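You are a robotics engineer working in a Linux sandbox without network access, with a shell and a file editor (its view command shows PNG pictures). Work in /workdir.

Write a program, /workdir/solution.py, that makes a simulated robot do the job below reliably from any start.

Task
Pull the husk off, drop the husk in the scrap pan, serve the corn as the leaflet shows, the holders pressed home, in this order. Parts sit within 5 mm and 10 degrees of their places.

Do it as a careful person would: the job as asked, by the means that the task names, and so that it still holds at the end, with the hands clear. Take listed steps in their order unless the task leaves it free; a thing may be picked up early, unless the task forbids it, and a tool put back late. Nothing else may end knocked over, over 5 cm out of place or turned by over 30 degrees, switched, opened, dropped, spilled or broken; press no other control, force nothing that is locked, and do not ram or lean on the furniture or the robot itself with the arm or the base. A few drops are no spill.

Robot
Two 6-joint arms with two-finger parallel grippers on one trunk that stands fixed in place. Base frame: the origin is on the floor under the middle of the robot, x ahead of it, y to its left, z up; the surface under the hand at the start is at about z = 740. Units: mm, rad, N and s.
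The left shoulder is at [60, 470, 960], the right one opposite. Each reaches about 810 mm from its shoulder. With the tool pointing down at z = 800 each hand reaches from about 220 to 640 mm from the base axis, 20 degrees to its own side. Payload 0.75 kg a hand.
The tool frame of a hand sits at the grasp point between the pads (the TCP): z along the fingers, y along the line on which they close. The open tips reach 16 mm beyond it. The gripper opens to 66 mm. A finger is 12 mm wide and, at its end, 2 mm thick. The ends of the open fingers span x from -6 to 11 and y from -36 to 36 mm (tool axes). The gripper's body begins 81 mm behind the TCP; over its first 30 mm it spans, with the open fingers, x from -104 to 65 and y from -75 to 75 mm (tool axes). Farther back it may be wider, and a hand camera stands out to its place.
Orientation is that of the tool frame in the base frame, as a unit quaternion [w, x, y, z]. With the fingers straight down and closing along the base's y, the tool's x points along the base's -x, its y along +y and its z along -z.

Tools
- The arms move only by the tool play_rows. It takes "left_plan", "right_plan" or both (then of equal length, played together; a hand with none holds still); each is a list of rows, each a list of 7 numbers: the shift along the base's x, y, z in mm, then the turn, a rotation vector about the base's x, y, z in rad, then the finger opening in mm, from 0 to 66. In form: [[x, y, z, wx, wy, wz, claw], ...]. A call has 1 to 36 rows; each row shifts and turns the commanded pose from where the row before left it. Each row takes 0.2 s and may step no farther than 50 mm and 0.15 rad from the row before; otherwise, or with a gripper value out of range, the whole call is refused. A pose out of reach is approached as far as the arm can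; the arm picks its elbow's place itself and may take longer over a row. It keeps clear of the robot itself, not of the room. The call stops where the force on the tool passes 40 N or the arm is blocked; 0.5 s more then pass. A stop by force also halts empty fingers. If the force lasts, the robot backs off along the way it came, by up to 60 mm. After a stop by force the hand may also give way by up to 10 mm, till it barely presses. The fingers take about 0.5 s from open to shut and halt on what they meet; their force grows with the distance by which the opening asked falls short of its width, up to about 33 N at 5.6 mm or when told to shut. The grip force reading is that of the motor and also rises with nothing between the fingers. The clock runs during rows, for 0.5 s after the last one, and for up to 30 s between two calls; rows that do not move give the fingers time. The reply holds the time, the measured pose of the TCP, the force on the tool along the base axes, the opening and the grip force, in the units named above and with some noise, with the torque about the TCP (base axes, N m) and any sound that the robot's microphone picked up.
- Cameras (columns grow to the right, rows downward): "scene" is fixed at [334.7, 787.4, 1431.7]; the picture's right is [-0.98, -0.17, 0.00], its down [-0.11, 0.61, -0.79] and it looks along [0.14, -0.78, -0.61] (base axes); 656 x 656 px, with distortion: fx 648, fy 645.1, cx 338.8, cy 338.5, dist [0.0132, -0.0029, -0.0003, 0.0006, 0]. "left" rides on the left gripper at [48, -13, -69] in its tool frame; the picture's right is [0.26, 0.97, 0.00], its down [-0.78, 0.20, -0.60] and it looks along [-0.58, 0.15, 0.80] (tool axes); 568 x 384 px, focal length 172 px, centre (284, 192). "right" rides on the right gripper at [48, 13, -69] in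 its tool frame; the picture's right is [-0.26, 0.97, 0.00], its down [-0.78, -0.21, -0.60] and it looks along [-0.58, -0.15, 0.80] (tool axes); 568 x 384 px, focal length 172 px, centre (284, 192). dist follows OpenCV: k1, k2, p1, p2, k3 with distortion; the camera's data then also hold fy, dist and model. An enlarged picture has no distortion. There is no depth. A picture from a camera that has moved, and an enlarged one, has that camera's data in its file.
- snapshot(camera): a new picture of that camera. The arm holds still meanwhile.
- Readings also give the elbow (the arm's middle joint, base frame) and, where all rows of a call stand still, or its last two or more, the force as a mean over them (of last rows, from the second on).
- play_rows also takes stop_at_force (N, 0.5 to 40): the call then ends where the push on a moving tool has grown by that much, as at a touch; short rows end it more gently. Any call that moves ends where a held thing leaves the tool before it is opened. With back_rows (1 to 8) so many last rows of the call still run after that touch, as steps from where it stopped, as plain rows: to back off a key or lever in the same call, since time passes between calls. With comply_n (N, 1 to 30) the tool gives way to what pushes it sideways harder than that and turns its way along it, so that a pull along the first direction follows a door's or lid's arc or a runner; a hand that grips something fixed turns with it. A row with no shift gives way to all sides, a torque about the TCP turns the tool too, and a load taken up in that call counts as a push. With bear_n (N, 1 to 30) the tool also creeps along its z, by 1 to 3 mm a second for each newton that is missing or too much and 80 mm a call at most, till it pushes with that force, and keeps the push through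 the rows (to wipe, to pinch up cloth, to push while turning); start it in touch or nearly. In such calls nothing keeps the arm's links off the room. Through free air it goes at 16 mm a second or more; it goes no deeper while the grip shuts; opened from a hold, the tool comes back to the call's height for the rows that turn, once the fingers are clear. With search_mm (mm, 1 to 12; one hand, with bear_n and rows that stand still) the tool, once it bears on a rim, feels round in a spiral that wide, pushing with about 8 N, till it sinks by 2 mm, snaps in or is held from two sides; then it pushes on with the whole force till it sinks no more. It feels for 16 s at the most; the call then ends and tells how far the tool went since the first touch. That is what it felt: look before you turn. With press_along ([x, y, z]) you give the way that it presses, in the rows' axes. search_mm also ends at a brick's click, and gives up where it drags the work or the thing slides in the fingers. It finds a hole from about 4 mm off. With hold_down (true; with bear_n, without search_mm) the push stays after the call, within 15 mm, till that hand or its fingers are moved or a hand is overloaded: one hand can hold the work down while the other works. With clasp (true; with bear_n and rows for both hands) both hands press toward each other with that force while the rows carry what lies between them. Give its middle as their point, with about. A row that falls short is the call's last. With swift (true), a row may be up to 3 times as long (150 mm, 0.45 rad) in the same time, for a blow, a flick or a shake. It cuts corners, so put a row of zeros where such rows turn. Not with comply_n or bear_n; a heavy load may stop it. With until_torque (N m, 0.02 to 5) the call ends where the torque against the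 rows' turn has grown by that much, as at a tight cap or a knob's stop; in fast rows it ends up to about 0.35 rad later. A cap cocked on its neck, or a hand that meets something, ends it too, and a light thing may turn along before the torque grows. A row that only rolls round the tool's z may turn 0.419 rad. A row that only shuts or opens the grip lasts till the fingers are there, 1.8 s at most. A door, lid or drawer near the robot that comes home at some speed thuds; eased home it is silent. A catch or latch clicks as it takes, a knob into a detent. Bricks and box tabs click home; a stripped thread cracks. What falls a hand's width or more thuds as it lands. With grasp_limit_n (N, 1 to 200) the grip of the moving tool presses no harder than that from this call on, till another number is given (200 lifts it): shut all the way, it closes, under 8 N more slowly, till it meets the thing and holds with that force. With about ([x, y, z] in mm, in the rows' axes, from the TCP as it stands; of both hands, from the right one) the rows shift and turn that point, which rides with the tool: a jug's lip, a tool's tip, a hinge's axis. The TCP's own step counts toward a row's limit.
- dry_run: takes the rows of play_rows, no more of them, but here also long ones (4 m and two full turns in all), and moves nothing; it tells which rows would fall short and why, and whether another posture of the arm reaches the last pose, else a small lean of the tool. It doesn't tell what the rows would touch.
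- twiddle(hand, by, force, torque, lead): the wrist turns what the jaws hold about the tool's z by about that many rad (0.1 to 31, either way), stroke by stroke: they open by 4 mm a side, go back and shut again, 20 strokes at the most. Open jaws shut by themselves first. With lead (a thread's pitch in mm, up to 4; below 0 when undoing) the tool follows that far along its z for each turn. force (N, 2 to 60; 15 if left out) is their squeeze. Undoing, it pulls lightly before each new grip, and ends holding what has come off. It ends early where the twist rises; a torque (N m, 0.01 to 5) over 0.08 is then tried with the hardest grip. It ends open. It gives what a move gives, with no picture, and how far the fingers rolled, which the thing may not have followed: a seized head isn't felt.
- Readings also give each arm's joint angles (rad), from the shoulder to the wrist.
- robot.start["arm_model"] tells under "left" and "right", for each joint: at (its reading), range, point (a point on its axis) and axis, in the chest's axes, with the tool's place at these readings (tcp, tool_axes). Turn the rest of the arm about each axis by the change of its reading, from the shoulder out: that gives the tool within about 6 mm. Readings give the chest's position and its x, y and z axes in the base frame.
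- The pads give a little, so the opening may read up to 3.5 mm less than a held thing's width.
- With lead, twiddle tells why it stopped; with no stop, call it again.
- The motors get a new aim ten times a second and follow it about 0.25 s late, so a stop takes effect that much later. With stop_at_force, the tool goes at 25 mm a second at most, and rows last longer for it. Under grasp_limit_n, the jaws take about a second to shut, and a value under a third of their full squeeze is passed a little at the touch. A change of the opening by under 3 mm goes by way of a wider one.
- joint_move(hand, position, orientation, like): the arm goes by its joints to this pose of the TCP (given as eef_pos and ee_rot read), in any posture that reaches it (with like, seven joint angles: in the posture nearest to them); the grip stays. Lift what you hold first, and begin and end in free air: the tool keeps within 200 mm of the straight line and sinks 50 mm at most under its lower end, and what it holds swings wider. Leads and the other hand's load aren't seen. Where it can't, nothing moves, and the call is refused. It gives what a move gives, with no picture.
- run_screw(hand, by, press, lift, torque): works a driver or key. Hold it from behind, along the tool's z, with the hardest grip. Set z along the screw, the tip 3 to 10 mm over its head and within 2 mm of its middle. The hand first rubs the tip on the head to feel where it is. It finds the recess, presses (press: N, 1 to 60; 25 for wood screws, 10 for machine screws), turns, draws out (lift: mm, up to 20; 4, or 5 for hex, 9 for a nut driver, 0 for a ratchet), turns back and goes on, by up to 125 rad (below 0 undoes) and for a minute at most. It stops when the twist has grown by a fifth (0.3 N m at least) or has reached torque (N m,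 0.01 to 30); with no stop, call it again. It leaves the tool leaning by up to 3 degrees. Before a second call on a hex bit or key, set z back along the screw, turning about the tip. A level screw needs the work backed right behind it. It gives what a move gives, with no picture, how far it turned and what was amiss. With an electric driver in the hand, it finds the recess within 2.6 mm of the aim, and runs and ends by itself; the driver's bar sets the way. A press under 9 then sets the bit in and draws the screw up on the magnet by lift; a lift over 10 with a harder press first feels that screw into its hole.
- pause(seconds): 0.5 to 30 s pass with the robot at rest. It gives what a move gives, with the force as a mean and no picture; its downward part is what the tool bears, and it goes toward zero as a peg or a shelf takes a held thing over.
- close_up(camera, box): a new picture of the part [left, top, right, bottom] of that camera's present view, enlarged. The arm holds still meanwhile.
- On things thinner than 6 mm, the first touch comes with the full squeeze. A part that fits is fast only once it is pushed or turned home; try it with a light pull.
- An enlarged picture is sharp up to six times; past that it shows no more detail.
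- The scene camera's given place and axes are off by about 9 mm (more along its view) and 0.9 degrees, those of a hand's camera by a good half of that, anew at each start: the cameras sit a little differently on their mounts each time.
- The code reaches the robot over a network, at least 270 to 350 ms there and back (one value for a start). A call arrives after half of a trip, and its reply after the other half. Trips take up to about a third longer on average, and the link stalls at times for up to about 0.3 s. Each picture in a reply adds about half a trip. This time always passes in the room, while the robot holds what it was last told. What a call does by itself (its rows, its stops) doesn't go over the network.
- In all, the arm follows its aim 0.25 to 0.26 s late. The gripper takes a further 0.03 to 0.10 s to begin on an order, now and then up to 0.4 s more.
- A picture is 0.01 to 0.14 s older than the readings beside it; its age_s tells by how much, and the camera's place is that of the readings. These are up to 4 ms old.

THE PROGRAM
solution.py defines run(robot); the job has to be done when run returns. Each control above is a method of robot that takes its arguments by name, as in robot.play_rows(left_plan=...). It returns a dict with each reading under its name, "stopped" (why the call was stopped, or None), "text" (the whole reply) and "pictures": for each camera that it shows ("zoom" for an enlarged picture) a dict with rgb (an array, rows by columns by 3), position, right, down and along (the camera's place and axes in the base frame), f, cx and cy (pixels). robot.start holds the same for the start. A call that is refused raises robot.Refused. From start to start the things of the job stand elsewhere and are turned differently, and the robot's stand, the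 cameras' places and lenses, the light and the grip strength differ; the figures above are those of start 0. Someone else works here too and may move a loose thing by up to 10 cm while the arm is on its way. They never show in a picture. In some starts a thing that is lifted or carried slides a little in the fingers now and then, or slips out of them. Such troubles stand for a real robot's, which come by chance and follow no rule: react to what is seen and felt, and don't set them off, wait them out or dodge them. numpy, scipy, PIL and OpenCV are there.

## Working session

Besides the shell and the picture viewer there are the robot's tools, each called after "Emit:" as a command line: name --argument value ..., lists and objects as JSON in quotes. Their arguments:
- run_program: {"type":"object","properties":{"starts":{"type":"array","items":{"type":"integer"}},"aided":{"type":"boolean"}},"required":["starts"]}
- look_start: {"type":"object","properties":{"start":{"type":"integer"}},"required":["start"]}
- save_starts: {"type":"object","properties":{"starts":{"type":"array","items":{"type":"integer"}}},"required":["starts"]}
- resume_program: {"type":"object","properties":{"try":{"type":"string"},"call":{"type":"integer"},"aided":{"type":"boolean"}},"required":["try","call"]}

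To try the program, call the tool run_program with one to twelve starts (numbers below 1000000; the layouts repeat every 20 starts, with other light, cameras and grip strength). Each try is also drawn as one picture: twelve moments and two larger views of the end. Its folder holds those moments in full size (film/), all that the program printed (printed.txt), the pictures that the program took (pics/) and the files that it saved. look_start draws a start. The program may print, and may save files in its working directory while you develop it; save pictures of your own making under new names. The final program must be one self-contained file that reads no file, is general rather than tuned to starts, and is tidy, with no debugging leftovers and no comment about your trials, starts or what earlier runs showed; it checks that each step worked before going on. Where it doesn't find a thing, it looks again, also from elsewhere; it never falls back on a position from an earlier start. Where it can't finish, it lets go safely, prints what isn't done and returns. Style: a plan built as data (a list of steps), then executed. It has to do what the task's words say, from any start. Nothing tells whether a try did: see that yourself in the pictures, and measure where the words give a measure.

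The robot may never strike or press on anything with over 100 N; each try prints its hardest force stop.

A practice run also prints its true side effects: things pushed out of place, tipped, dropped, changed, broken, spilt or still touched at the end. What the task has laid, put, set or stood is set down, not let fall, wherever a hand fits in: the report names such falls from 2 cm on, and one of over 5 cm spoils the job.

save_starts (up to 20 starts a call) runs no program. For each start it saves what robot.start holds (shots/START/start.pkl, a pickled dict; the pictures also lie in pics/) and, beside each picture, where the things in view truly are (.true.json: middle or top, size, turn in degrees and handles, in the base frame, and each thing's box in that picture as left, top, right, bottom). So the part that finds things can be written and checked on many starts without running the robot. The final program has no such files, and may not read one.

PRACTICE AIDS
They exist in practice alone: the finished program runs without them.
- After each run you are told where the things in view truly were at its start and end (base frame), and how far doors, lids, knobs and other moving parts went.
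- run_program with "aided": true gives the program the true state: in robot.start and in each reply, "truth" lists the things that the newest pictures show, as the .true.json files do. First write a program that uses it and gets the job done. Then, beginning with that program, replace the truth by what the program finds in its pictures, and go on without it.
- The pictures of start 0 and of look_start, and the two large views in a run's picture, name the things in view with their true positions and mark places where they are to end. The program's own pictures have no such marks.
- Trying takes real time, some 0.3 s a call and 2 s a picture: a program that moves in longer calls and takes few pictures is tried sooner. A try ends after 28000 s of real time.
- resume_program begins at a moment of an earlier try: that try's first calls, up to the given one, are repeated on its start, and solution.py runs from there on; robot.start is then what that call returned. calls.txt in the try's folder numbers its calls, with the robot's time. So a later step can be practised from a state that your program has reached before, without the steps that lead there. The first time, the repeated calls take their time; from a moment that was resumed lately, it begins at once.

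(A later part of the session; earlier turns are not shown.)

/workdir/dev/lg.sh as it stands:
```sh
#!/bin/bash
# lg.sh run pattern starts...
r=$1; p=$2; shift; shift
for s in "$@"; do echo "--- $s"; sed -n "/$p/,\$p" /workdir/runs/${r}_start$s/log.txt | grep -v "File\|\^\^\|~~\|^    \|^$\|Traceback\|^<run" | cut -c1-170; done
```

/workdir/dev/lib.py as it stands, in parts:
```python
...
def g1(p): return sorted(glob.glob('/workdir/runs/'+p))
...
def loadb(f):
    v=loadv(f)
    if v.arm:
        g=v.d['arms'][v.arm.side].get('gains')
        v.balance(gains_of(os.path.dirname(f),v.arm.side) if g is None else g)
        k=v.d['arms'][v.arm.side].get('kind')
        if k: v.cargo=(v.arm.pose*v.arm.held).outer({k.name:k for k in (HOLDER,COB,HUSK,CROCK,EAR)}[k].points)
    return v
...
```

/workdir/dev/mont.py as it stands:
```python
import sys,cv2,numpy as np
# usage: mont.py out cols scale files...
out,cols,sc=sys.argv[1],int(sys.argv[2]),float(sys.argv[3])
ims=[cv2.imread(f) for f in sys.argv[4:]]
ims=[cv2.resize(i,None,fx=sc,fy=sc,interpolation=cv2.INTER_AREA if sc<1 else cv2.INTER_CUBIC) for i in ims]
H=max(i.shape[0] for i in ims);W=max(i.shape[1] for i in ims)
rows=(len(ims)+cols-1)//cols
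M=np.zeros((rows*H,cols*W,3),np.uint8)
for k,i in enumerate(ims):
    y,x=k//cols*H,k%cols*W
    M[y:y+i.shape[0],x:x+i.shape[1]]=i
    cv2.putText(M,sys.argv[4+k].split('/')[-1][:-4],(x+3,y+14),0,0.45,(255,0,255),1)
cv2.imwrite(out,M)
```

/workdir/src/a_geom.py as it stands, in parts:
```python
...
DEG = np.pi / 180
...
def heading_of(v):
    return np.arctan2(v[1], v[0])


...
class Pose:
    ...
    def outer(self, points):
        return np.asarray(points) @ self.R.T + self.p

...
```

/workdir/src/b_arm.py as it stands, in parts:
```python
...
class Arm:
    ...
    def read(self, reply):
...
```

Emit:
run_program --starts '[66,68,70,72,73,74,76,77,78,79]' --aided true

```text
start 66: the program ran to its end; ended at 878 s after 475 calls; force stops 0; side effects: none; picture: runs/029_start66/film.png
truly, at the start (base frame, mm): husk middle [330.0, 315.0, 778.0], turned -91.0 degrees; scrap pan inside top [530.0, -290.0, 744.0], turned 90.0 degrees; corn server middle [438.0, 7.0, 749.0], turned -85.0 degrees; trimmed cob middle [330.0, 248.0, 778.0], turned 90.0 degrees; trimmed cob middle [407.0, 257.0, 774.0], turned -96.0 degrees; trimmed cob middle [484.0, 256.0, 774.0], turned -96.0 degrees; trimmed cob middle [561.0, 256.0, 774.0], turned -96.0 degrees; butter crock middle [355.0, -387.0, 770.0], turned -99.0 degrees; corn holder middle [363.0, -182.0, 786.0], turned -99.0 degrees; corn holder middle [355.0, -228.0, 786.0], turned -99.0 degrees; corn holder middle [348.0, -273.0, 786.0], turned -99.0 degrees; corn holder middle [341.0, -319.0, 786.0], turned -99.0 degrees; corn holder middle [410.0, -190.0, 786.0], turned -99.0 degrees; corn holder middle [403.0, -235.0, 786.0], turned -99.0 degrees; corn holder middle [396.0, -281.0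, 786.0], turned -99.0 degrees; corn holder middle [389.0, -326.0, 786.0], turned -99.0 degrees
truly, at the end (base frame, mm): husk middle [528.0, -289.0, 771.0], turned 1.0 degrees; scrap pan inside top [530.0, -290.0, 744.0], turned 90.0 degrees; corn server middle [438.0, 8.0, 749.0], turned -85.0 degrees; trimmed cob middle [314.0, -4.0, 770.0], turned -111.0 degrees; trimmed cob middle [379.0, 3.0, 770.0], turned 5.0 degrees; trimmed cob middle [440.0, 6.0, 770.0], turned -111.0 degrees; trimmed cob middle [504.0, 15.0, 770.0], turned -108.0 degrees; butter crock middle [572.0, 20.0, 766.0], turned -91.0 degrees; corn holder middle [321.0, -89.0, 770.0], turned -175.0 degrees; corn holder middle [387.0, -82.0, 770.0], turned -175.0 degrees; corn holder middle [447.0, -79.0, 770.0], turned -175.0 degrees; corn holder middle [511.0, -69.0, 770.0], turned -175.0 degrees; corn holder middle [307.0, 81.0, 770.0], turned 4.0 degrees; corn holder middle [371.0, 88.0, 770.0], turned -173.0 degrees; corn holder middle [432.0, 91.0, 770.0], turned 4.0 degrees; corn holder middle [496.0, 100.0, 770.0], turned 5.0 degrees
[878s #475] done

start 68: the program ran to its end; ended at 777 s after 422 calls; force stops 0; side effects: none; picture: runs/029_start68/film.png
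truly, at the start (base frame, mm): husk middle [336.0, 336.0, 778.0], turned -96.0 degrees; scrap pan inside top [530.0, -290.0, 744.0], turned 90.0 degrees; corn server middle [440.0, 9.0, 749.0], turned -99.0 degrees; trimmed cob middle [329.0, 269.0, 778.0], turned 85.0 degrees; trimmed cob middle [407.0, 271.0, 774.0], turned -101.0 degrees; trimmed cob middle [484.0, 264.0, 774.0], turned -101.0 degrees; trimmed cob middle [560.0, 257.0, 774.0], turned -101.0 degrees; butter crock middle [334.0, -376.0, 770.0], turned -103.0 degrees; corn holder middle [358.0, -173.0, 786.0], turned -103.0 degrees; corn holder middle [347.0, -218.0, 786.0], turned -103.0 degrees; corn holder middle [337.0, -263.0, 786.0], turned -103.0 degrees; corn holder middle [326.0, -308.0, 786.0], turned -103.0 degrees; corn holder middle [405.0, -185.0, 786.0], turned -103.0 degrees; corn holder middle [394.0, -229.0, 786.0], turned -103.0 degrees; corn holder middle [383.0, -274.0, 786.0], turned -103.0 degrees; corn holder middle [373.0, -319.0, 786.0], turned -103.0 degrees
truly, at the end (base frame, mm): husk middle [533.0, -287.0, 771.0], turned -180.0 degrees; scrap pan inside top [530.0, -290.0, 744.0], turned 90.0 degrees; corn server middle [440.0, 9.0, 749.0], turned -99.0 degrees; trimmed cob middle [315.0, 30.0, 770.0], turned -9.0 degrees; trimmed cob middle [378.0, 20.0, 770.0], turned -8.0 degrees; trimmed cob middle [441.0, 9.0, 771.0], turned -9.0 degrees; trimmed cob middle [383.0, 212.0, 774.0], turned -90.0 degrees; butter crock middle [334.0, -376.0, 770.0], turned -104.0 degrees; corn holder middle [366.0, -65.0, 770.0], turned 172.0 degrees; corn holder middle [428.0, -75.0, 771.0], turned 171.0 degrees; corn holder middle [326.0, -308.0, 786.0], turned -103.0 degrees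; corn holder middle [328.0, 114.0, 770.0], turned 171.0 degrees; corn holder middle [391.0, 104.0, 770.0], turned 172.0 degrees; corn holder middle [454.0, 93.0, 771.0], turned -6.0 degrees; corn holder middle [373.0, -319.0, 786.0], turned -103.0 degrees; cob board middle [448.0, 305.0, 748.0], turned -95.0 degrees
[680s #360] TROUBLE lay cob 4 in its groove the left hand cannot reach groove 4
[712s #380] TROUBLE lay cob 4 in its groove the left hand cannot reach groove 4
[740s #398] TROUBLE lay cob 4 in its groove the left hand cannot reach groove 4
[774s #420] TROUBLE lay cob 4 in its groove the left hand cannot reach groove 4
[777s #422] GAVE UP

start 70: the program ran to its end; ended at 1033 s after 578 calls; force stops 0; side effects: none; picture: runs/029_start70/film.png
truly, at the start (base frame, mm): husk middle [332.0, 328.0, 778.0], turned -94.0 degrees; scrap pan inside top [527.0, -266.0, 744.0], turned 96.0 degrees; corn server middle [439.0, 7.0, 749.0], turned -83.0 degrees; trimmed cob middle [329.0, 262.0, 778.0], turned 88.0 degrees; trimmed cob middle [406.0, 267.0, 774.0], turned -98.0 degrees; trimmed cob middle [483.0, 263.0, 774.0], turned -98.0 degrees; trimmed cob middle [560.0, 259.0, 774.0], turned -98.0 degrees; butter crock middle [358.0, -390.0, 770.0], turned -93.0 degrees; corn holder middle [345.0, -186.0, 786.0], turned -93.0 degrees; corn holder middle [343.0, -232.0, 786.0], turned -93.0 degrees; corn holder middle [340.0, -278.0, 786.0], turned -93.0 degrees; corn holder middle [338.0, -324.0, 786.0], turned -93.0 degrees; corn holder middle [393.0, -189.0, 786.0], turned -93.0 degrees; corn holder middle [391.0, -235.0, 786.0], turned -93.0 degrees; corn holder middle [388.0, -281.0, 786.0], turned -93.0 degrees; corn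 holder middle [386.0, -327.0, 786.0], turned -93.0 degrees
truly, at the end (base frame, mm): husk middle [524.0, -260.0, 771.0], turned 79.0 degrees; scrap pan inside top [527.0, -266.0, 744.0], turned 96.0 degrees; corn server middle [435.0, 22.0, 749.0], turned -83.0 degrees; trimmed cob middle [309.0, 7.0, 770.0], turned -109.0 degrees; trimmed cob middle [373.0, 14.0, 770.0], turned -109.0 degrees; trimmed cob middle [437.0, 22.0, 770.0], turned -109.0 degrees; trimmed cob middle [500.0, 29.0, 770.0], turned -107.0 degrees; butter crock middle [568.0, 37.0, 766.0], turned 61.0 degrees; corn holder middle [320.0, -78.0, 770.0], turned -173.0 degrees; corn holder middle [383.0, -70.0, 770.0], turned -173.0 degrees; corn holder middle [448.0, -62.0, 770.0], turned -173.0 degrees; corn holder middle [511.0, -55.0, 770.0], turned -173.0 degrees; corn holder middle [426.0, 106.0, 770.0], turned 6.0 degrees; corn holder middle [489.0, 114.0, 770.0], turned 13.0 degrees; holder board middle [364.0, -292.0, 758.0], turned -93.0 degrees; cob board middle [446.0, 303.0, 748.0], turned -93.0 degrees
[1033s #578] done

start 72: the program ran to its end; ended at 908 s after 497 calls; force stops 0; side effects: none; picture: runs/029_start72/film.png
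truly, at the start (base frame, mm): husk middle [330.0, 315.0, 778.0], turned -91.0 degrees; scrap pan inside top [529.0, -264.0, 744.0], turned 92.0 degrees; corn server middle [455.0, 15.0, 749.0], turned -86.0 degrees; trimmed cob middle [330.0, 248.0, 778.0], turned 91.0 degrees; trimmed cob middle [407.0, 257.0, 774.0], turned -95.0 degrees; trimmed cob middle [484.0, 257.0, 774.0], turned -95.0 degrees; trimmed cob middle [561.0, 257.0, 774.0], turned -96.0 degrees; butter crock middle [366.0, -378.0, 770.0], turned -95.0 degrees; corn holder middle [361.0, -174.0, 786.0], turned -95.0 degrees; corn holder middle [356.0, -219.0, 786.0], turned -95.0 degrees; corn holder middle [352.0, -265.0, 786.0], turned -95.0 degrees; corn holder middle [348.0, -311.0, 786.0], turned -95.0 degrees; corn holder middle [408.0, -178.0, 786.0], turned -95.0 degrees; corn holder middle [404.0, -224.0, 786.0], turned -95.0 degrees; corn holder middle [400.0, -270.0, 786.0], turned -95.0 degrees; corn holder middle [396.0, -315.0, 786.0], turned -95.0 degrees
truly, at the end (base frame, mm): husk middle [529.0, -259.0, 771.0], turned 1.0 degrees; scrap pan inside top [529.0, -264.0, 744.0], turned 92.0 degrees; corn server middle [451.0, 30.0, 749.0], turned -87.0 degrees; trimmed cob middle [325.0, 23.0, 771.0], turned 3.0 degrees; trimmed cob middle [389.0, 26.0, 770.0], turned 3.0 degrees; trimmed cob middle [453.0, 29.0, 771.0], turned 3.0 degrees; trimmed cob middle [520.0, 36.0, 771.0], turned 3.0 degrees; butter crock middle [585.0, 36.0, 766.0], turned 7.0 degrees; corn holder middle [331.0, -62.0, 770.0], turned -177.0 degrees; corn holder middle [394.0, -58.0, 770.0], turned -177.0 degrees; corn holder middle [524.0, -49.0, 771.0], turned -177.0 degrees; corn holder middle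 [449.0, 114.0, 771.0], turned -176.0 degrees; holder board middle [375.0, -280.0, 758.0], turned -95.0 degrees; cob board middle [445.0, 295.0, 748.0], turned -90.0 degrees; scrap pan middle [529.0, -264.0, 765.0], turned -88.0 degrees
[908s #497] done

start 73: the program ran to its end; ended at 1023 s after 558 calls; force stops 0; side effects: cob butter is still touched; picture: runs/029_start73/film.png
truly, at the start (base frame, mm): husk middle [330.0, 315.0, 778.0], turned -91.0 degrees; scrap pan inside top [504.0, -280.0, 744.0], turned 91.0 degrees; corn server middle [447.0, -18.0, 749.0], turned -92.0 degrees; trimmed cob middle [330.0, 248.0, 778.0], turned 91.0 degrees; trimmed cob middle [407.0, 257.0, 774.0], turned -95.0 degrees; trimmed cob middle [484.0, 257.0, 774.0], turned -95.0 degrees; trimmed cob middle [561.0, 257.0, 774.0], turned -96.0 degrees; butter crock middle [361.0, -374.0, 770.0], turned -90.0 degrees; corn holder middle [337.0, -171.0, 786.0], turned -90.0 degrees; corn holder middle [337.0, -217.0, 786.0], turned -90.0 degrees; corn holder middle [337.0, -263.0, 786.0], turned -90.0 degrees; corn holder middle [337.0, -309.0, 786.0], turned -90.0 degrees; corn holder middle [385.0, -171.0, 786.0], turned -90.0 degrees; corn holder middle [385.0, -217.0, 786.0], turned -90.0 degrees; corn holder middle [385.0, -263.0, 786.0], turned -90.0 degrees; corn holder middle [385.0, -309.0, 786.0], turned -90.0 degrees
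truly, at the end (base frame, mm): husk middle [500.0, -267.0, 771.0], turned 2.0 degrees; scrap pan inside top [504.0, -280.0, 744.0], turned 91.0 degrees; corn server middle [453.0, 28.0, 749.0], turned -95.0 degrees; trimmed cob middle [327.0, 37.0, 771.0], turned -5.0 degrees; trimmed cob middle [390.0, 31.0, 770.0], turned -5.0 degrees; trimmed cob middle [456.0, 28.0, 770.0], turned -125.0 degrees; trimmed cob middle [520.0, 23.0, 771.0], turned -6.0 degrees; butter crock middle [594.0, 10.0, 864.0], turned 14.0 degrees; corn holder middle [383.0, -53.0, 770.0], turned 175.0 degrees; corn holder middle [511.0, -62.0, 770.0], turned 174.0 degrees; corn holder middle [334.0, 122.0, 770.0], turned 176.0 degrees; corn holder middle [398.0, 116.0, 770.0], turned -9.0 degrees; corn holder middle [465.0, 112.0, 770.0], turned 176.0 degrees; corn holder middle [529.0, 107.0, 770.0], turned 176.0 degrees; serving leaflet middle [763.0, 13.0, 873.0], turned -84.0 degrees; holder board middle [361.0, -276.0, 758.0], turned -90.0 degrees
[885s #499] TROUBLE set the butter crock in  the crock does not go into the ring
[930s #518] TROUBLE set the butter crock in  the crock does not go into the ring
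[975s #537] TROUBLE set the butter crock in  the crock does not go into the ring
[1020s #556] TROUBLE set the butter crock in  the crock does not go into the ring
[1023s #558] GAVE UP

start 74: the program ran to its end; ended at 846 s after 462 calls; force stops 0; side effects: none; picture: runs/029_start74/film.png
truly, at the start (base frame, mm): husk middle [330.0, 315.0, 778.0], turned -91.0 degrees; scrap pan inside top [521.0, -287.0, 744.0], turned 93.0 degrees; corn server middle [448.0, -14.0, 749.0], turned -91.0 degrees; trimmed cob middle [330.0, 248.0, 778.0], turned 91.0 degrees; trimmed cob middle [407.0, 257.0, 774.0], turned -95.0 degrees; trimmed cob middle [484.0, 257.0, 774.0], turned -95.0 degrees; trimmed cob middle [561.0, 257.0, 774.0], turned -96.0 degrees; butter crock middle [358.0, -384.0, 770.0], turned -93.0 degrees; corn holder middle [346.0, -180.0, 786.0], turned -93.0 degrees; corn holder middle [343.0, -226.0, 786.0], turned -93.0 degrees; corn holder middle [340.0, -272.0, 786.0], turned -93.0 degrees; corn holder middle [338.0, -318.0, 786.0], turned -93.0 degrees; corn holder middle [393.0, -183.0, 786.0], turned -93.0 degrees; corn holder middle [391.0, -229.0, 786.0], turned -93.0 degrees; corn holder middle [388.0, -275.0, 786.0], turned -93.0 degrees; corn holder middle [386.0, -320.0, 786.0], turned -93.0 degrees
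truly, at the end (base frame, mm): husk middle [517.0, -278.0, 771.0], turned 35.0 degrees; scrap pan inside top [521.0, -287.0, 744.0], turned 93.0 degrees; corn server middle [435.0, 6.0, 749.0], turned -91.0 degrees; trimmed cob middle [308.0, 8.0, 770.0], turned -1.0 degrees; trimmed cob middle [372.0, 6.0, 770.0], turned -1.0 degrees; trimmed cob middle [437.0, 7.0, 770.0], turned -1.0 degrees; trimmed cob middle [500.0, 6.0, 771.0], turned -1.0 degrees; butter crock middle [568.0, 5.0, 766.0], turned -106.0 degrees; corn holder middle [307.0, -77.0, 770.0], turned 179.0 degrees; corn holder middle [371.0, -79.0, 770.0], turned 179.0 degrees; corn holder middle [435.0, -78.0, 770.0], turned 179.0 degrees; corn holder middle [500.0, -79.0, 771.0], turned 180.0 degrees; corn holder middle [309.0, 93.0, 770.0], turned -2.0 degrees; corn holder middle [373.0, 91.0, 770.0], turned -6.0 degrees; corn holder middle [439.0, 92.0, 770.0], turned -9.0 degrees; corn holder middle [502.0, 91.0, 771.0], turned 101.0 degrees
[846s #462] done

start 76: the program ran to its end; ended at 981 s after 534 calls; force stops 0; side effects: none; picture: runs/029_start76/film.png
truly, at the start (base frame, mm): husk middle [327.0, 322.0, 778.0], turned -89.0 degrees; scrap pan inside top [532.0, -289.0, 744.0], turned 86.0 degrees; corn server middle [445.0, 13.0, 749.0], turned -91.0 degrees; trimmed cob middle [329.0, 255.0, 778.0], turned 92.0 degrees; trimmed cob middle [405.0, 266.0, 774.0], turned -94.0 degrees; trimmed cob middle [482.0, 269.0, 774.0], turned -94.0 degrees; trimmed cob middle [559.0, 271.0, 774.0], turned -94.0 degrees; butter crock middle [372.0, -386.0, 770.0], turned -88.0 degrees; corn holder middle [342.0, -184.0, 786.0], turned -88.0 degrees;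 corn holder middle [343.0, -230.0, 786.0], turned -88.0 degrees; corn holder middle [345.0, -276.0, 786.0], turned -88.0 degrees; corn holder middle [346.0, -322.0, 786.0], turned -88.0 degrees; corn holder middle [390.0, -183.0, 786.0], turned -88.0 degrees; corn holder middle [391.0, -229.0, 786.0], turned -88.0 degrees; corn holder middle [393.0, -275.0, 786.0], turned -88.0 degrees; corn holder middle [394.0, -321.0, 786.0], turned -88.0 degrees
truly, at the end (base frame, mm): husk middle [530.0, -280.0, 771.0], turned 87.0 degrees; scrap pan inside top [532.0, -289.0, 744.0], turned 86.0 degrees; corn server middle [445.0, 13.0, 749.0], turned -91.0 degrees; trimmed cob middle [320.0, 17.0, 771.0], turned 0.0 degrees; trimmed cob middle [383.0, 14.0, 770.0], turned -116.0 degrees; trimmed cob middle [447.0, 11.0, 770.0], turned 0.0 degrees; trimmed cob middle [514.0, 11.0, 770.0], turned 179.0 degrees; butter crock middle [579.0, 10.0, 766.0], turned -1.0 degrees; corn holder middle [320.0, -68.0, 770.0], turned 180.0 degrees; corn holder middle [513.0, -74.0, 770.0], turned 179.0 degrees; corn holder middle [320.0, 102.0, 770.0], turned -6.0 degrees; corn holder middle [447.0, 96.0, 770.0], turned -3.0 degrees; holder board middle [369.0, -289.0, 758.0], turned -88.0 degrees; cob board middle [442.0, 305.0, 748.0], turned -88.0 degrees; scrap pan middle [532.0, -289.0, 765.0], turned -94.0 degrees
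[650s #362] TROUBLE lay cob 4 in its groove the cob does not lie in the middle of its groove
[931s #508] TROUBLE set the butter crock in  the crock does not go into the ring
[981s #534] done

start 77: the program ran to its end; ended at 884 s after 474 calls; force stops 0; side effects: none; picture: runs/029_start77/film.png
truly, at the start (base frame, mm): husk middle [330.0, 315.0, 778.0], turned -91.0 degrees; scrap pan inside top [535.0, -285.0, 744.0], turned 88.0 degrees; corn server middle [449.0, -27.0, 749.0], turned -87.0 degrees; trimmed cob middle [330.0, 248.0, 778.0], turned 91.0 degrees; trimmed cob middle [407.0, 257.0, 774.0], turned -95.0 degrees; trimmed cob middle [484.0, 257.0, 774.0], turned -95.0 degrees; trimmed cob middle [561.0, 257.0, 774.0], turned -96.0 degrees; butter crock middle [365.0, -388.0, 770.0], turned -90.0 degrees; corn holder middle [341.0, -185.0, 786.0], turned -90.0 degrees; corn holder middle [341.0, -231.0, 786.0], turned -90.0 degrees; corn holder middle [341.0, -277.0, 786.0], turned -90.0 degrees; corn holder middle [341.0, -323.0, 786.0], turned -90.0 degrees; corn holder middle [389.0, -185.0, 786.0], turned -90.0 degrees; corn holder middle [389.0, -231.0, 786.0], turned -90.0 degrees; corn holder middle [389.0, -277.0, 786.0], turned -90.0 degrees; corn holder middle [389.0, -323.0, 786.0], turned -90.0 degrees
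truly, at the end (base frame, mm): husk middle [531.0, -280.0, 771.0], turned 1.0 degrees; scrap pan inside top [535.0, -285.0, 744.0], turned 88.0 degrees; corn server middle [443.0, 8.0, 749.0], turned -88.0 degrees; trimmed cob middle [318.0, 5.0, 770.0], turned 3.0 degrees; trimmed cob middle [381.0, 7.0, 770.0], turned 2.0 degrees; trimmed cob middle [446.0, 7.0, 770.0], turned 3.0 degrees; trimmed cob middle [510.0, 9.0, 771.0], turned -178.0 degrees; butter crock middle [578.0, 13.0, 766.0], turned -83.0 degrees; corn holder middle [323.0, -80.0, 770.0], turned -177.0 degrees; corn holder middle [384.0, -78.0, 770.0], turned -178.0 degrees; corn holder middle [451.0, -78.0, 770.0], turned -177.0 degrees; corn holder middle [512.0, -76.0, 770.0], turned -178.0 degrees; corn holder middle [314.0, 90.0, 770.0], turned 2.0 degrees; corn holder middle [442.0, 92.0, 770.0], turned 2.0 degrees; corn holder middle [507.0, 94.0, 771.0], turned 3.0 degrees; holder board middle [365.0, -290.0, 758.0], turned -90.0 degrees
[884s #474] done

start 78: the program ran to its end; ended at 983 s after 546 calls; force stops 0; side effects: none; picture: runs/029_start78/film.png
truly, at the start (base frame, mm): husk middle [330.0, 315.0, 778.0], turned -91.0 degrees; scrap pan inside top [514.0, -273.0, 744.0], turned 91.0 degrees; corn server middle [454.0, -13.0, 749.0], turned -93.0 degrees; trimmed cob middle [330.0, 248.0, 778.0], turned 91.0 degrees; trimmed cob middle [407.0, 257.0, 774.0], turned -95.0 degrees; trimmed cob middle [484.0, 257.0, 774.0], turned -95.0 degrees; trimmed cob middle [561.0, 257.0, 774.0], turned -96.0 degrees; butter crock middle [360.0, -371.0, 770.0], turned -91.0 degrees; corn holder middle [340.0, -167.0, 786.0], turned -91.0 degrees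; corn holder middle [339.0, -213.0, 786.0], turned -91.0 degrees; corn holder middle [338.0, -259.0, 786.0], turned -91.0 degrees; corn holder middle [337.0, -305.0, 786.0], turned -91.0 degrees; corn holder middle [388.0, -169.0, 786.0], turned -91.0 degrees; corn holder middle [387.0, -215.0, 786.0], turned -91.0 degrees; corn holder middle [386.0, -260.0, 786.0], turned -91.0 degrees; corn holder middle [385.0, -306.0, 786.0], turned -91.0 degrees
truly, at the end (base frame, mm): husk middle [514.0, -267.0, 771.0], turned 4.0 degrees; scrap pan inside top [514.0, -273.0, 744.0], turned 91.0 degrees; corn server middle [454.0, 26.0, 749.0], turned -94.0 degrees; trimmed cob middle [328.0, 36.0, 770.0], turned -119.0 degrees; trimmed cob middle [392.0, 30.0, 770.0], turned -4.0 degrees; trimmed cob middle [459.0, 24.0, 770.0], turned -4.0 degrees; trimmed cob middle [520.0, 19.0, 770.0], turned -4.0 degrees; butter crock middle [588.0, 14.0, 766.0], turned 32.0 degrees; corn holder middle [322.0, -49.0, 770.0], turned 175.0 degrees; corn holder middle [386.0, -55.0, 770.0], turned 176.0 degrees; corn holder middle [452.0, -61.0, 770.0], turned 176.0 degrees; corn holder middle [514.0, -66.0, 770.0], turned 176.0 degrees; corn holder middle [335.0, 121.0, 770.0], turned -27.0 degrees; corn holder middle [398.0, 115.0, 770.0], turned -179.0 degrees; corn holder middle [465.0, 108.0, 770.0], turned 176.0 degrees; corn holder middle [526.0, 104.0, 771.0], turned 172.0 degrees
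[983s #546] done

start 79: the program ran to its end; ended at 511 s after 298 calls; force stops 0; side effects: none; picture: runs/029_start79/film.png
truly, at the start (base frame, mm): husk middle [329.0, 320.0, 778.0], turned -90.0 degrees; scrap pan inside top [530.0, -290.0, 744.0], turned 90.0 degrees; corn server middle [442.0, -17.0, 749.0], turned -96.0 degrees; trimmed cob middle [331.0, 253.0, 778.0], turned 92.0 degrees; trimmed cob middle [408.0, 263.0, 774.0], turned -94.0 degrees; trimmed cob middle [485.0, 265.0, 774.0], turned -94.0 degrees; trimmed cob middle [562.0, 267.0, 774.0], turned -94.0 degrees; butter crock middle [365.0, -388.0, 770.0], turned -91.0 degrees; corn holder middle [346.0, -185.0, 786.0], turned -91.0 degrees; corn holder middle [345.0, -231.0, 786.0], turned -91.0 degrees; corn holder middle [344.0, -277.0, 786.0], turned -91.0 degrees; corn holder middle [342.0, -323.0, 786.0], turned -91.0 degrees; corn holder middle [394.0, -186.0, 786.0], turned -91.0 degrees; corn holder middle [393.0, -232.0, 786.0], turned -91.0 degrees; corn holder middle [392.0, -278.0, 786.0], turned -91.0 degrees; corn holder middle [390.0, -324.0, 786.0], turned -91.0 degrees
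truly, at the end (base frame, mm): corn server middle [428.0, 11.0, 749.0], turned -97.0 degrees; trimmed cob middle [305.0, 34.0, 770.0], turned -179.0 degrees; trimmed cob middle [408.0, 263.0, 774.0], turned -49.0 degrees; trimmed cob middle [485.0, 265.0, 774.0], turned -49.0 degrees; trimmed cob middle [562.0, 267.0, 774.0], turned -49.0 degrees; butter crock middle [365.0, -388.0, 770.0], turned -91.0 degrees; corn holder middle [287.0, -69.0, 759.0], turned 172.0 degrees; corn holder middle [345.0, -231.0, 786.0], turned -91.0 degrees; corn holder middle [344.0, -277.0, 786.0], turned -91.0 degrees; corn holder middle [342.0, -323.0, 786.0], turned -91.0 degrees; corn holder middle [316.0, 118.0, 770.0], turned -78.0 degrees; holder board middle [367.0, -290.0, 758.0], turned -91.0 degrees; cob board middle [445.0, 302.0, 748.0], turned -89.0 degrees; scrap pan middle [530.0, -290.0, 765.0], turned -90.0 degrees
[396s #224] TROUBLE press the holders of cob the holders are not home, or the cob is not in the middle
[422s #239] TROUBLE press the holders of cob the right hand missed the holder
[459s #264] TROUBLE press the holders of cob the right hand missed the holder
[503s #293] TROUBLE press the holders of cob the right hand missed the holder
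[510s #298] GAVE UP
```

```bash
cd /workdir; dev/lg.sh 029 "set the butter" 73 | head -48 | cut -c1-130; for s in 66 70 72 74 76 77 78; do echo -- $s; sed -n '/set the butter/,$p' runs/029_start$s/log.txt | grep "crock by\|set down\|bear\|relaxed\|crock height\|crock off\|STOPPED" | cut -c1-110; done
```

```text
--- 73
[770s #449] ===== set the butter crock in the ring
[770s #449] crock by left [0, None]
[774s #452] search crock v104 [(0.22), (0.22), (0.24), (0.52), (0.24), (0.13), (0.06), (0.02), (0.02), (0.02), (0.08), (0.02), (0.
[774s #453] confirm crock 0.57 [ 360.  -375.4  770.1] [-0.  0.  1.]
[781s #455] see crock v106 [(0.5), (0.08), (0.13)] [-1.3 -0.2  0.2]
[788s #459] shut right crock 42.7 [ 1.8 -0.2 -0. ]
[788s #459] aside [314. 178. 770.] [0. 0. 1.]
[803s #463] down 18.5 [ 2.3 -2.3 -4.5] [-2.5 -4.2  1.4]
[804s #464] down 16 [ 0.5 -0.6 -3.3] [-2.6 -6.5  0.7]
[806s #465] down 14 [ 0.9 -0.7 -3.9] [-1.9 -5.3  0.1]
[807s #466] down 12 [ 1.  -0.8 -4.5] [-4.4 -6.2  1.6]
[808s #467] down 10 [ 0.3  0.  -3.3] [-2.8 -4.3  0.2]
[810s #468] down 8 [ 0.1  0.1 -3.1] [-1.3 -2.9  1.6]
[811s #469] down 6 [ 0.6  0.1 -2.6] [-3.2 -3.6  1.3]
[813s #470] down 4 [ 0.5  0.4 -1.7] [-1.4 -1.8  0.5]
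[814s #471] down 2 [ 0.6  0.2 -1.9] [-1.3 -2.   0.1]
[814s #471] set down 2 [0.6 0.2 0.1] [-1.3 -2.   0.1]
[824s #476] see crock v107 [(0.48), (0.48), (0.13)] [-3.   3.   0.1]
[833s #481] shut left crock 42.5 [ 0.3 -0.3 -0.4]
[846s #484] server v108 0.56 61 [-1.  -0.5  1.5  0.  -0.1  0.6]
[846s #485] held crock v109 0.92 [ 0.6 -0.3 -1.3] 35.0
[853s #488] down 18.5 [-0.7  1.2 -3.8] [-2.6  3.6  1. ]
[855s #489] down 16 [-0.9  1.1 -3. ] [-2.1  2.4  0.2]
[856s #490] down 14 [-1.2  0.7 -5.5] [-2.   2.2  0.2]
[857s #491] down 12 [-1.1  0.7 -5. ] [-3.7  5.4  1.6]
[859s #492] down 10 [-0.4  0.3 -3.8] [-1.9  2.6  4.5]
[860s #493] down 8 [-0.3  0.3 -1.8] [-5.9  6.2  5.2]
[862s #494] down 6 [-0.1  0.2  0.3] [-7.3  8.2  7. ]
[863s #495] down 4 [ 0.8 -0.1  2.7] [-16.2  16.4   7.4]
[863s #495] set down 4 [ 0.8 -0.1  6.7] [-16.2  16.4   7.4]
[864s #496] bear {} [581.7  16.3 789.1] [-6.6  7.9  3.8]
[866s #497] relaxed [582.5  14.6 789.8] [ 4.7 -6.9 -2.3]
[884s #498] bear {'search_mm': 5} [583.5  13.8 788.7] [ 6.9 -4.2  6.7]
[885s #499] relaxed [584.4  13.2 789.2] [ 5.2 -5.5 -2.5]
[885s #499] crock height 8.3
[885s #499] TROUBLE set the butter crock in  the crock does not go into the ring
[888s #501] ===== set the butter crock in the ring
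[888s #501] crock by left [0, None]
[891s #503] server v110 0.57 61 [-0.3 -0.   1.6  0.  -0.1 -0. ]
[891s #504] held crock v111 0.91 [-0.1  0.   0.1] 35.0
[898s #507] down 18.5 [ 0.1  1.1 -2.4] [-1.3  2.4  0.8]
[900s #508] down 16 [-0.  -0.2 -0.6] [-0.1  0.3  0.8]
[901s #509] down 14 [-0.3 -0.6 -0.6] [ 1.7 -1.3  0.7]
[902s #510] down 12 [-1.   0.  -2.9] [-0.3 -0.3  1. ]
[904s #511] down 10 [-0.9 -0.2 -1.7] [-0.6  1.1  0.5]
[905s #512] down 8 [-1.2  0.3 -1.6] [-3.6  3.4  1.8]
[907s #513] down 6 [-0.4  0.2  0.3] [-4.8  5.1  4.3]
-- 66
[781s #437] crock by right [0, 12]
[840s #464] set down 4 [1.1 2.  6.6] [2.2 1.4 0. ]
[841s #465] bear {} [564.2  20.8 782.9] [-4.5 -4.7  4.8]
[842s #466] relaxed [564.2  20.6 783. ] [-4.  -5.1 -0.3]
[860s #467] bear {'search_mm': 5} [565.3  21.  782.5] [ 1.6 -0.1  9.4]
[861s #468] relaxed [565.1  20.8 782.7] [-4.9 -4.4 -0.1]
[861s #468] crock height 3.4
[864s #473] crock off 0.99 [1.5 1.3 3.2]
-- 70
[900s #517] crock by left [0, None]
[964s #544] set down -2 [-0.3  1.   0.4] [-2.4 -3.   5.8]
[1017s #571] set down 0 [ 1.2 -1.9  1. ] [-4.4  4.9  2.5]
[1017s #571] crock height 1.0
[1020s #576] crock off 0.97 [ 1.5 -0.7  2.6]
-- 72
[777s #437] crock by left [0, None]
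[832s #463] set down -2 [1.4 2.5 1.9] [-1.6  0.4  3.3]
[892s #490] set down -2 [ 0.5 -0.9  1.6] [-8.7  7.7  6.9]
[892s #490] crock height 1.6
[895s #495] crock off 0.98 [ 0.7 -2.4  2. ]
-- 74
[776s #431] crock by right [0, 0]
[830s #455] set down 6 [ 0.2 -0.5  1.1] [-1.1 -0.4  0. ]
[830s #455] crock height 1.1
[833s #460] crock off 0.99 [-0.5 -3.6  2.3]
-- 76
[800s #453] crock by left [0, None]
[850s #478] set down 2 [-0.  -0.1 -0.4] [ 0.5 -0.8  2.3]
[909s #504] set down 4 [ 1.5 -2.2  8.6] [ 1.8 -1.2  0.6]
[910s #505] bear {} [574.5  14.5 785.7] [-7.6  7.5  6.4]
[911s #506] relaxed [574.9  14.1 786.7] [-1.8  1.5  0.2]
[930s #507] bear {'search_mm': 5} [573.6  12.2 785.5] [ 4.9 -3.3  8.8]
[931s #508] relaxed [573.8  12.  785.8] [ 0.9 -0.9 -2. ]
[931s #508] crock height 7.1
[935s #510] crock by left [0, None]
[955s #523] set down 4 [ 1.  -1.9  7.5] [ 1.6 -0.7  0.1]
[956s #524] bear {} [574.3  13.6 787.7] [-11.3  11.9   9.5]
[957s #525] relaxed [574.4  13.7 787.8] [ 3.2 -3.9  0.9]
[957s #526] STOPPED play_rows stopped in row 3 (left hand): it sank and bears again, or is held from two sides
[963s #526] bear {'search_mm': 5} [573.1  13.9 781.7] [-2.1  1.1  1.2]
[964s #527] relaxed [573.1  13.8 781.6] [ 3.3 -5.5  2. ]
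[964s #527] crock height 0.9
[968s #532] crock off 0.99 [ 1.3 -0.4  2.8]
-- 77
[804s #438] crock by right [0, 14]
[866s #467] set down -2 [0.6 1.1 1.8] [-13.8 -14.1   8.1]
[866s #467] crock height 1.8
[870s #472] crock off 0.92 [ 3.  -0.4  2.8]
-- 78
[860s #493] crock by left [0, None]
[922s #519] set down 2 [ 0.6 -0.5  0.2] [-3.2 -5.7  0.4]
[966s #539] set down 6 [0.9 0.3 1.4] [-9.7  9.3  0.2]
[966s #539] crock height 1.4
[970s #544] crock off 0.98 [1.6 2.3 2.3]
```

```bash
cd /workdir; dev/lg.sh 029 "holders of cob 1" 79 | head -75 | cut -c1-150
```

```text
--- 79
[210s #100] ===== press the holders of cob 1 home
[218s #103] see holder v027 [(0.45), (0.44), (0.42)] [ 0.5 -4.2 -0. ]
[223s #106] shut right holder 14.9 [-0.5  1.1 -0.6]
[235s #110] see holder v028 [(0.68)] [ 2.7  0.5 -0.1]
[239s #112] shut left holder 14.8 [-0.1 -1.1  0.2]
[244s #116] see holder v029 [(0.58), (0.65), (0.58)] [ 0.5 -0.6 -0. ]
[260s #123] shut right holder 14.8 [ 0.4 -0.1 -0.9]
[269s #126] held holder v030 0.8 [ 1.1  0.3 -4.8] 72.0
[269s #126] wrist [ 0.  0. 57.] [17.8  0.3  9.7]
[277s #129] held holder v031 0.8 [ 1.2  1.  -2.8] 69.0
[277s #129] wrist [ 0.  0. 57.] [22.7  1.  11.5]
[280s #131] held holder v032 0.76 [-0.  0. -0.] 72.0
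[280s #131] hole left v032 [ 0.1 -1.3  0. ]
[280s #132] held holder v033 0.76 [-0.1  0.1  0.1] 69.0
[280s #132] hole right v033 [ 0.4 -0.5  0. ]
[282s #133] push None 25.2:27.5[-1. -1.]F2.9 25.2:25.7[ 0.7 -0.3]F-2.4
[284s #134] push None 23.7:23.6[0.4 0.7]F2.4 23.7:24.0[0.  0.3]F-3.0
[285s #135] push None 22.6:23.1[0.3 0.7]F2.4 22.6:23.0[0.3 0.8]F-3.7
[287s #136] push None 21.8:21.7[-1.3  1.1]F2.0 21.8:22.2[0.  0.6]F-2.8
[288s #137] push None 21.5:21.2[1.3 1.3]F1.2
[290s #138] push None 21.5:20.3[-0.2  1.4]F1.8
[291s #139] push None 21.5:21.9[-0.5  0.8]F2.3
[294s #142] push 0 20.0:21.5[-0.   0.7]F3.3 20.0:20.8[ 0.1 -0. ]F-4.2
[295s #143] push 1 18.0:17.3[-0.7  0.7]F2.5 18.0:18.2[0.9 1.4]F-4.0
[296s #144] push 2 15.0:15.5[-0.1  0.7]F4.6 15.0:15.4[0.8 0.6]F-5.8
[296s #145] likeness 0.95 -0.3
[296s #146] likeness 0.73 -6.3
[296s #146] depth [('left', (5.3)), ('right', (-1.6))]
[299s #147] push 4 12.0:12.2[-0.5  1.2]F5.6 18.0:16.6[0.3 1. ]F2.6
[300s #148] push 4 10.0:10.0[-0.6  1.1]F6.8 20.0:18.6[-0.1  1.2]F2.1
[302s #149] push 0 10.0:9.3[-0.5  1.1]F4.0 20.0:21.1[0.  0.8]F2.5
[304s #151] held holder v038 0.79 [ 0.1 -0.   0.1] 69.0
[304s #151] hole right v038 [-1.2 -4.1  0. ]
[306s #152] push None 30.5:31.1[2.  2.8]F2.6
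[307s #153] push None 29.0:29.3[-0.4  1.8]F-2.1
[308s #154] push None 27.9:27.8[-0.1  1.6]F-3.2
[310s #155] push None 27.1:27.5[-0.2  1.7]F-2.6
[312s #157] push 0 25.3:25.3[-0.7  1.7]F-4.7
[314s #158] push 1 23.3:21.7[0.9 2.4]F-1.8
[315s #159] push 2 20.3:20.2[-0.4  1.4]F-6.1
[315s #160] likeness 0.66 -7.2
[315s #160] depth [('right', (-2.5))]
[317s #162] held holder v041 0.8 [-0.1 -0.   0.3] 68.0
[317s #162] hole right v041 [-1.3 -2.8  0. ]
[319s #163] push None 31.3:31.4[ 0.9 -0.1]F4.4
[321s #164] push None 29.8:30.5[-0.8 -2.2]F-2.0
[322s #165] push None 28.7:28.8[-0.  -1.3]F-3.2
[324s #166] push None 27.9:27.8[ 0.3 -1. ]F-2.8
[326s #168] push 0 26.1:26.5[ 0.5 -1.3]F-3.5
[327s #169] push 1 24.1:24.4[ 0.5 -0.1]F-3.8
[329s #170] push 2 21.1:20.7[0.3 0.3]F-5.9
[329s #171] likeness 0.73 -6.0
[329s #171] depth [('right', (-0.7))]
[331s #173] held holder v044 0.81 [ 0.   0.1 -0.2] 69.0
[331s #173] hole right v044 [-0.2 -3.2  0. ]
[333s #174] push None 31.7:31.6[-0.1  1.2]F2.7
[334s #175] push None 30.2:30.9[ 0.5 -0.1]F-3.6
[336s #176] push None 29.1:29.9[0.2 0.2]F-3.4
[337s #177] push None 28.3:28.0[0.2 0.9]F-0.9
[339s #179] push 0 26.5:27.2[0.2 0. ]F-3.0
[341s #180] push 1 24.5:24.6[-0.   1.1]F-3.5
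[342s #181] push 2 21.5:21.5[0.2 0.7]F-3.6
[342s #182] likeness 0.75 -6.6
[342s #182] depth [('right', (-1.8))]
[344s #184] held holder v047 0.79 [ 0.1  0.1 -0.2] 69.0
[344s #184] hole right v047 [-0.5 -2.3  0. ]
[346s #185] push None 31.8:32.5[1.3 4.3]F-1.2
[348s #186] push None 30.3:31.6[-0.8  3.2]F-2.9
[349s #187] push None 29.2:29.4[0.1 3.9]F-3.8
[351s #188] push None 28.4:29.3[-0.   3.4]F-3.0
[353s #190] push 0 26.6:27.0[-0.3  3.4]F-3.8
[354s #191] push 1 24.6:26.0[-0.5  2.7]F-5.5
[356s #192] push 2 21.6:22.6[0.4 3.3]F-4.5
[356s #193] likeness 0.73 -8.1
```

```bash
cd /workdir; dev/lg.sh 029 "holders of cob 1" 79 | sed -n '76,125p' | cut -c1-130; ls runs/029_start79 | grep png | sed -n '30,64p' | tr '\n' ' '; python3 dev/mont.py dev/m1.png 3 0.9 runs/029_start79/v032*.png runs/029_start79/v033*.png runs/029_start79/v038*.png runs/029_start79/v041*.png runs/029_start79/v044*.png runs/029_start79/v047*.png
```

```text
[356s #193] depth [('right', (-4.3))]
[358s #195] held holder v050 0.81 [-0.2 -0.1  0.4] 68.0
[358s #195] hole right v050 [-5.  -8.6  0. ]
[360s #196] push None 39.7:40.4[ 0.5 -0.8]F3.4
[361s #197] push None 38.2:39.1[ 0.3 -2.6]F-2.7
[363s #198] push None 37.1:37.4[-0.4 -2.6]F-2.7
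[364s #199] push None 36.3:36.5[ 0.1 -2.7]F-3.1
[366s #201] push 0 34.5:34.4[ 0.3 -2. ]F-3.8
[368s #202] push 1 32.5:32.0[-0.2 -1.4]F-3.3
[369s #203] push 2 29.5:27.8[-0.4 -1.7]F-4.5
[369s #204] likeness 0.39 -1.5
[369s #204] depth [('right', (6.5))]
[371s #205] push 2 0.6:5.2[0.3 0.3]F7.7 18.4:22.7[ 0.7 -3.7]F-8.1
[373s #206] push 7 4.5:7.1[0.5 0. ]F5.6 11.5:17.9[ 0.8 -4.2]F-13.7
[373s #207] TEXT heard: snap
[374s #207] push 12 4.5:8.6[2.2 1.6]F11.1 5.5:10.9[ 0.8 -2.6]F-16.9
[376s #208] push 17 2.3:8.4[2.  1.9]F22.2 1.7:9.9[ 1.4 -3. ]F-26.2
[377s #209] push 22 1.0:7.7[2.3 2.3]F27.0 -1.0:4.0[3.5 1. ]F-29.7
[379s #210] push 27 0.3:7.2[2.5 2.5]F32.8 -0.3:3.7[2.9 1. ]F-27.3
[380s #211] push 30 -0.3:7.0[2.  2.8]F36.0 0.3:3.3[-0.1  0.6]F-28.3
[382s #212] push 15 -1.0:6.5[1.7 1.8]F22.9 1.0:3.8[-0.2 -0.5]F-14.5
[383s #213] push 0 -1.4:4.2[-0.4  0.5]F4.4 1.4:6.7[-0.7 -2.8]F-2.8
[385s #214] push 0 -0.5:4.8[-1.3  0.4]F-1.2 0.5:6.0[-3.8 -3. ]F-6.8
[396s #221] server v053 0.85 265 [-0.3 -0.5  0.3  0.  -0.  -0.1]
[396s #222] see cob v054 [(0.83)] [ 1.4  8.7 -0. ]
[396s #222] cob off [ 1.2 -1.9] 8.813118294656789
[396s #223] collar v055 0.9 [ 0.3  0.3 75.2]
[396s #224] collar v056 0.45 [  3.4   0.4 -81.3]
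[396s #224] collars [ 84.  -72.4]
[396s #224] TROUBLE press the holders of cob the holders are not home, or the cob is not in the middle
[400s #225] ===== press the holders of cob 1 home
[402s #227] see holder v057 [(0.9)] [ 0.9 -1.7  0.1]
[406s #229] shut left holder 14.8 [-0.3 -0.9 -0.3]
[408s #231] see holder v058 [(0.5)] [-4.4 -5.5  0. ]
[418s #237] missed 20.3
[422s #239] TROUBLE press the holders of cob the right hand missed the holder
[430s #244] ===== press the holders of cob 1 home
[434s #247] server v059 0.85 282 [-0.2 -0.   0.3  0.  -0.1  0. ]
[434s #248] see cob v060 [(0.82)] [-0.2 -0.7 -0. ]
[434s #248] cob off [ 1.4 -1.7] 8.099188125747617
[434s #249] collar v061 0.9 [-0.1  0.3 75.3]
[434s #250] collar v062 0.57 [  5.8   0.4 -81.1]
[434s #250] collars [ 83.4 -72.8]
[439s #252] see holder v063 [(0.9)] [ 1.2 -1.2  0.1]
[443s #254] shut left holder 14.8 [-0.5  0.6 -0.9]
[446s #256] see holder v064 [(0.56)] [-1.4 -4.9 -0. ]
[456s #262] missed 20.5
[459s #264] TROUBLE press the holders of cob the right hand missed the holder
[467s #269] ===== press the holders of cob 1 home
[472s #272] server v065 0.84 276 [ 0.2  0.1  0.2  0.  -0.  -0.1]
v029_right_see.png v030_left_see_held.png v031_right_see_held.png v032_left_see_hole.png v033_right_see_hole.png v034_left_line_up.png v035_right_line_up.png v036_left_depth.png v037_right_depth.png v038_right_see_hole.png v039_right_line_up.png v040_right_depth.png v041_right_see_hole.png v042_right_line_up.png v043_right_depth.png v044_right_see_hole.png v045_right_line_up.png v046_right_depth.png v047_right_see_hole.png v048_right_line_up.png v049_right_depth.png v050_right_see_hole.png v051_right_line_up.png v052_right_depth.png v053_left_check_server.png v054_left_see.png v055_left_see_stuck.png v056_left_see_stuck.png v057_left_see.png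 v058_right_see.png v059_left_check_server.png v060_left_see.png v061_left_see_stuck.png v062_left_see_stuck.png v063_left_see.png 
```

View /workdir/dev/m1.png

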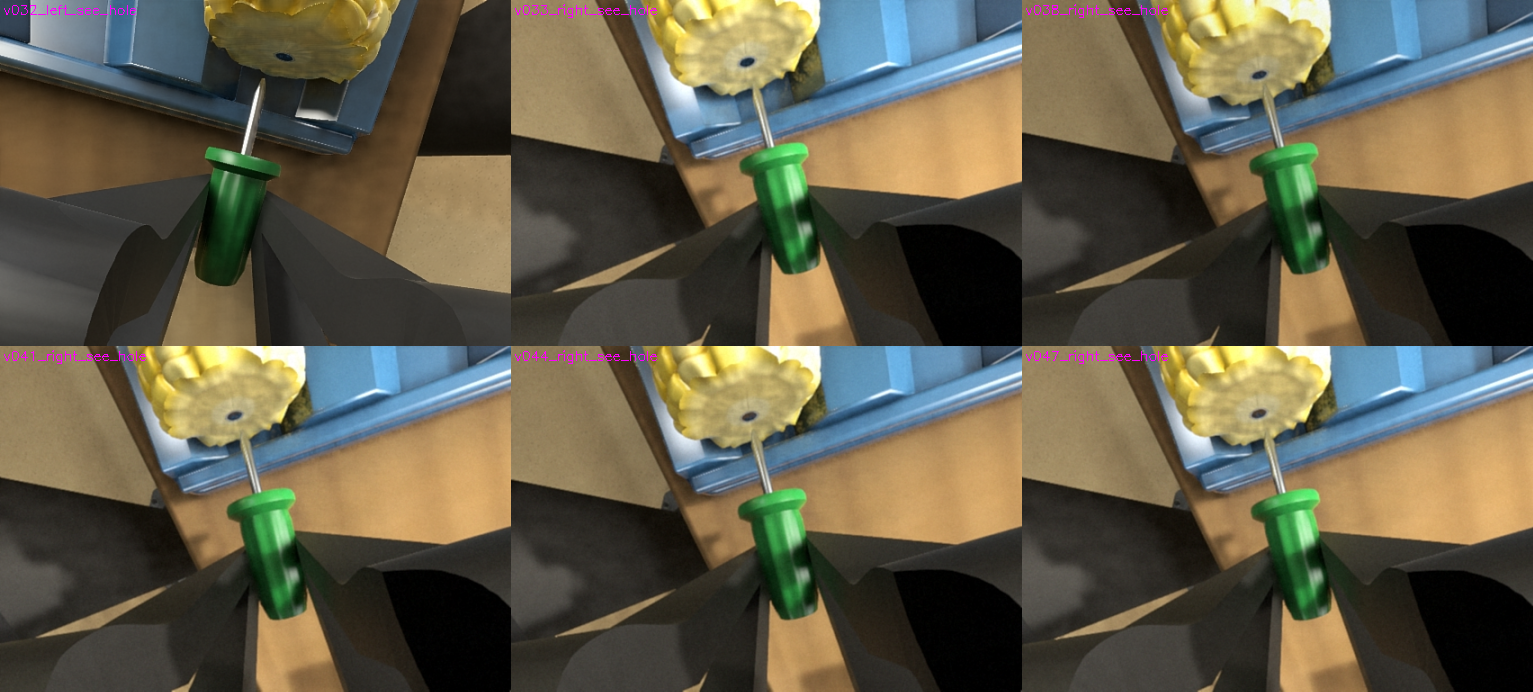

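```bash
cd /workdir/dev; cat > t73.py <<'EOF'
exec(open('lib.py').read())
run=sys.argv[1]
for n in sys.argv[2:]:
    f=g1(f'{run}/v{int(n):03d}*.png')[0]; v=loadb(f); a=v.arm; h=a.pose*a.held
    mid=h.outer([0,0,10])
    T=min((t for t in v.truth if t['name']=='corn holder'),key=lambda t:np.linalg.norm(np.array(t['centre'])-mid))
    C=min((t for t in v.truth if t['name']=='trimmed cob'),key=lambda t:np.linalg.norm(np.array(t['centre'])-mid))
    S=[t for t in v.truth if t['name']=='corn server'][0]
    print(os.path.basename(f)[:22],'belief',mid,h.R[:,2],'true',T['centre'],T['yaw'],T['tilt'],T.get('foot_top_z'),'cob',C['centre'],C['yaw'],C['tilt'],C.get('foot_top_z'))
print(S,v.server.p,heading_of(v.server.R[:,0])/DEG)
EOF
python3 t73.py 029_start79 34 36 35 37 39 40 42 43 45 46 48 49 51 52; cd ..; python3 dev/mont.py dev/m1.png 3 0.9 runs/029_start79/v039*.png runs/029_start79/v040*.png runs/029_start79/v043*.png runs/029_start79/v046*.png runs/029_start79/v049*.png runs/029_start79/v056*.png
```

```text
v034_left_line_up.png belief [320.02 126.77 771.43] [0.13 0.99 0.  ] true [318.0, 130.0, 770.0] 152.0 89 [759.0, 782.0] cob [304.0, 25.0, 770.0] 173.0 90 [748.0, 792.0]
v036_left_depth.png belief [319.25 120.13 771.46] [ 0.14  0.99 -0.  ] true [317.0, 123.0, 770.0] 156.0 89 [759.0, 782.0] cob [304.0, 25.0, 770.0] -7.0 90 [748.0, 792.0]
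v035_right_line_up.png belief [290.34 -82.83 771.  ] [-0.13 -0.99 -0.  ] true [290.0, -80.0, 771.0] 173.0 90 [755.0, 786.0] cob [304.0, 25.0, 770.0] 173.0 90 [748.0, 792.0]
v037_right_depth.png belief [292.12 -76.9  771.07] [-0.14 -0.99 -0.  ] true [292.0, -74.0, 770.0] 173.0 89 [755.0, 786.0] cob [304.0, 25.0, 770.0] -7.0 90 [748.0, 792.0]
v039_right_line_up.png belief [288.99 -89.21 771.83] [-0.14 -0.99  0.  ] true [289.0, -86.0, 771.0] 173.0 89 [755.0, 787.0] cob [303.0, 20.0, 770.0] -98.0 90 [748.0, 793.0]
v040_right_depth.png belief [289.41 -81.83 771.54] [-0.14 -0.99  0.  ] true [289.0, -79.0, 771.0] 173.0 88 [755.0, 787.0] cob [303.0, 20.0, 770.0] 171.0 90 [748.0, 792.0]
v042_right_line_up.png belief [288.38 -89.34 769.46] [-0.14 -0.99 -0.  ] true [288.0, -86.0, 769.0] 173.0 89 [753.0, 785.0] cob [303.0, 19.0, 770.0] -72.0 90 [748.0, 792.0]
v043_right_depth.png belief [289.41 -82.   770.59] [-0.14 -0.99 -0.  ] true [289.0, -79.0, 770.0] 172.0 89 [755.0, 786.0] cob [303.0, 19.0, 770.0] -9.0 90 [748.0, 792.0]
v045_right_line_up.png belief [288.22 -89.57 771.53] [-0.15 -0.99 -0.  ] true [288.0, -86.0, 771.0] 172.0 89 [755.0, 787.0] cob [303.0, 19.0, 770.0] 172.0 90 [748.0, 792.0]
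v046_right_depth.png belief [288.93 -82.88 771.03] [-0.14 -0.99 -0.  ] true [289.0, -80.0, 771.0] 173.0 89 [755.0, 786.0] cob [303.0, 19.0, 770.0] 50.0 90 [748.0, 792.0]
v048_right_line_up.png belief [287.68 -90.49 773.71] [-0.14 -0.99 -0.  ] true [288.0, -87.0, 773.0] 173.0 89 [757.0, 789.0] cob [303.0, 19.0, 770.0] -9.0 90 [748.0, 792.0]
v049_right_depth.png belief [289.07 -84.   773.58] [-0.14 -0.99  0.  ] true [289.0, -81.0, 773.0] 173.0 89 [757.0, 789.0] cob [303.0, 19.0, 771.0] 80.0 91 [748.0, 794.0]
v051_right_line_up.png belief [283.26 -97.12 767.4 ] [-0.14 -0.99 -0.01] true [283.0, -94.0, 767.0] 172.0 89 [751.0, 783.0] cob [303.0, 19.0, 770.0] 171.0 90 [748.0, 792.0]
v052_right_depth.png belief [283.87 -88.53 768.85] [-0.14 -0.99 -0.01] true [284.0, -85.0, 768.0] 173.0 89 [753.0, 784.0] cob [303.0, 19.0, 770.0] -13.0 90 [748.0, 792.0]
{'name': 'corn server', 'centre': [428.0, 11.0, 749.0], 'size': [184.0, 324.0, 18.0], 'yaw': -97.0, 'tilt': 0, 'foot_top_z': [740.0, 758.0]} [430.89   8.34 740.  ] -6.913140536641795
```

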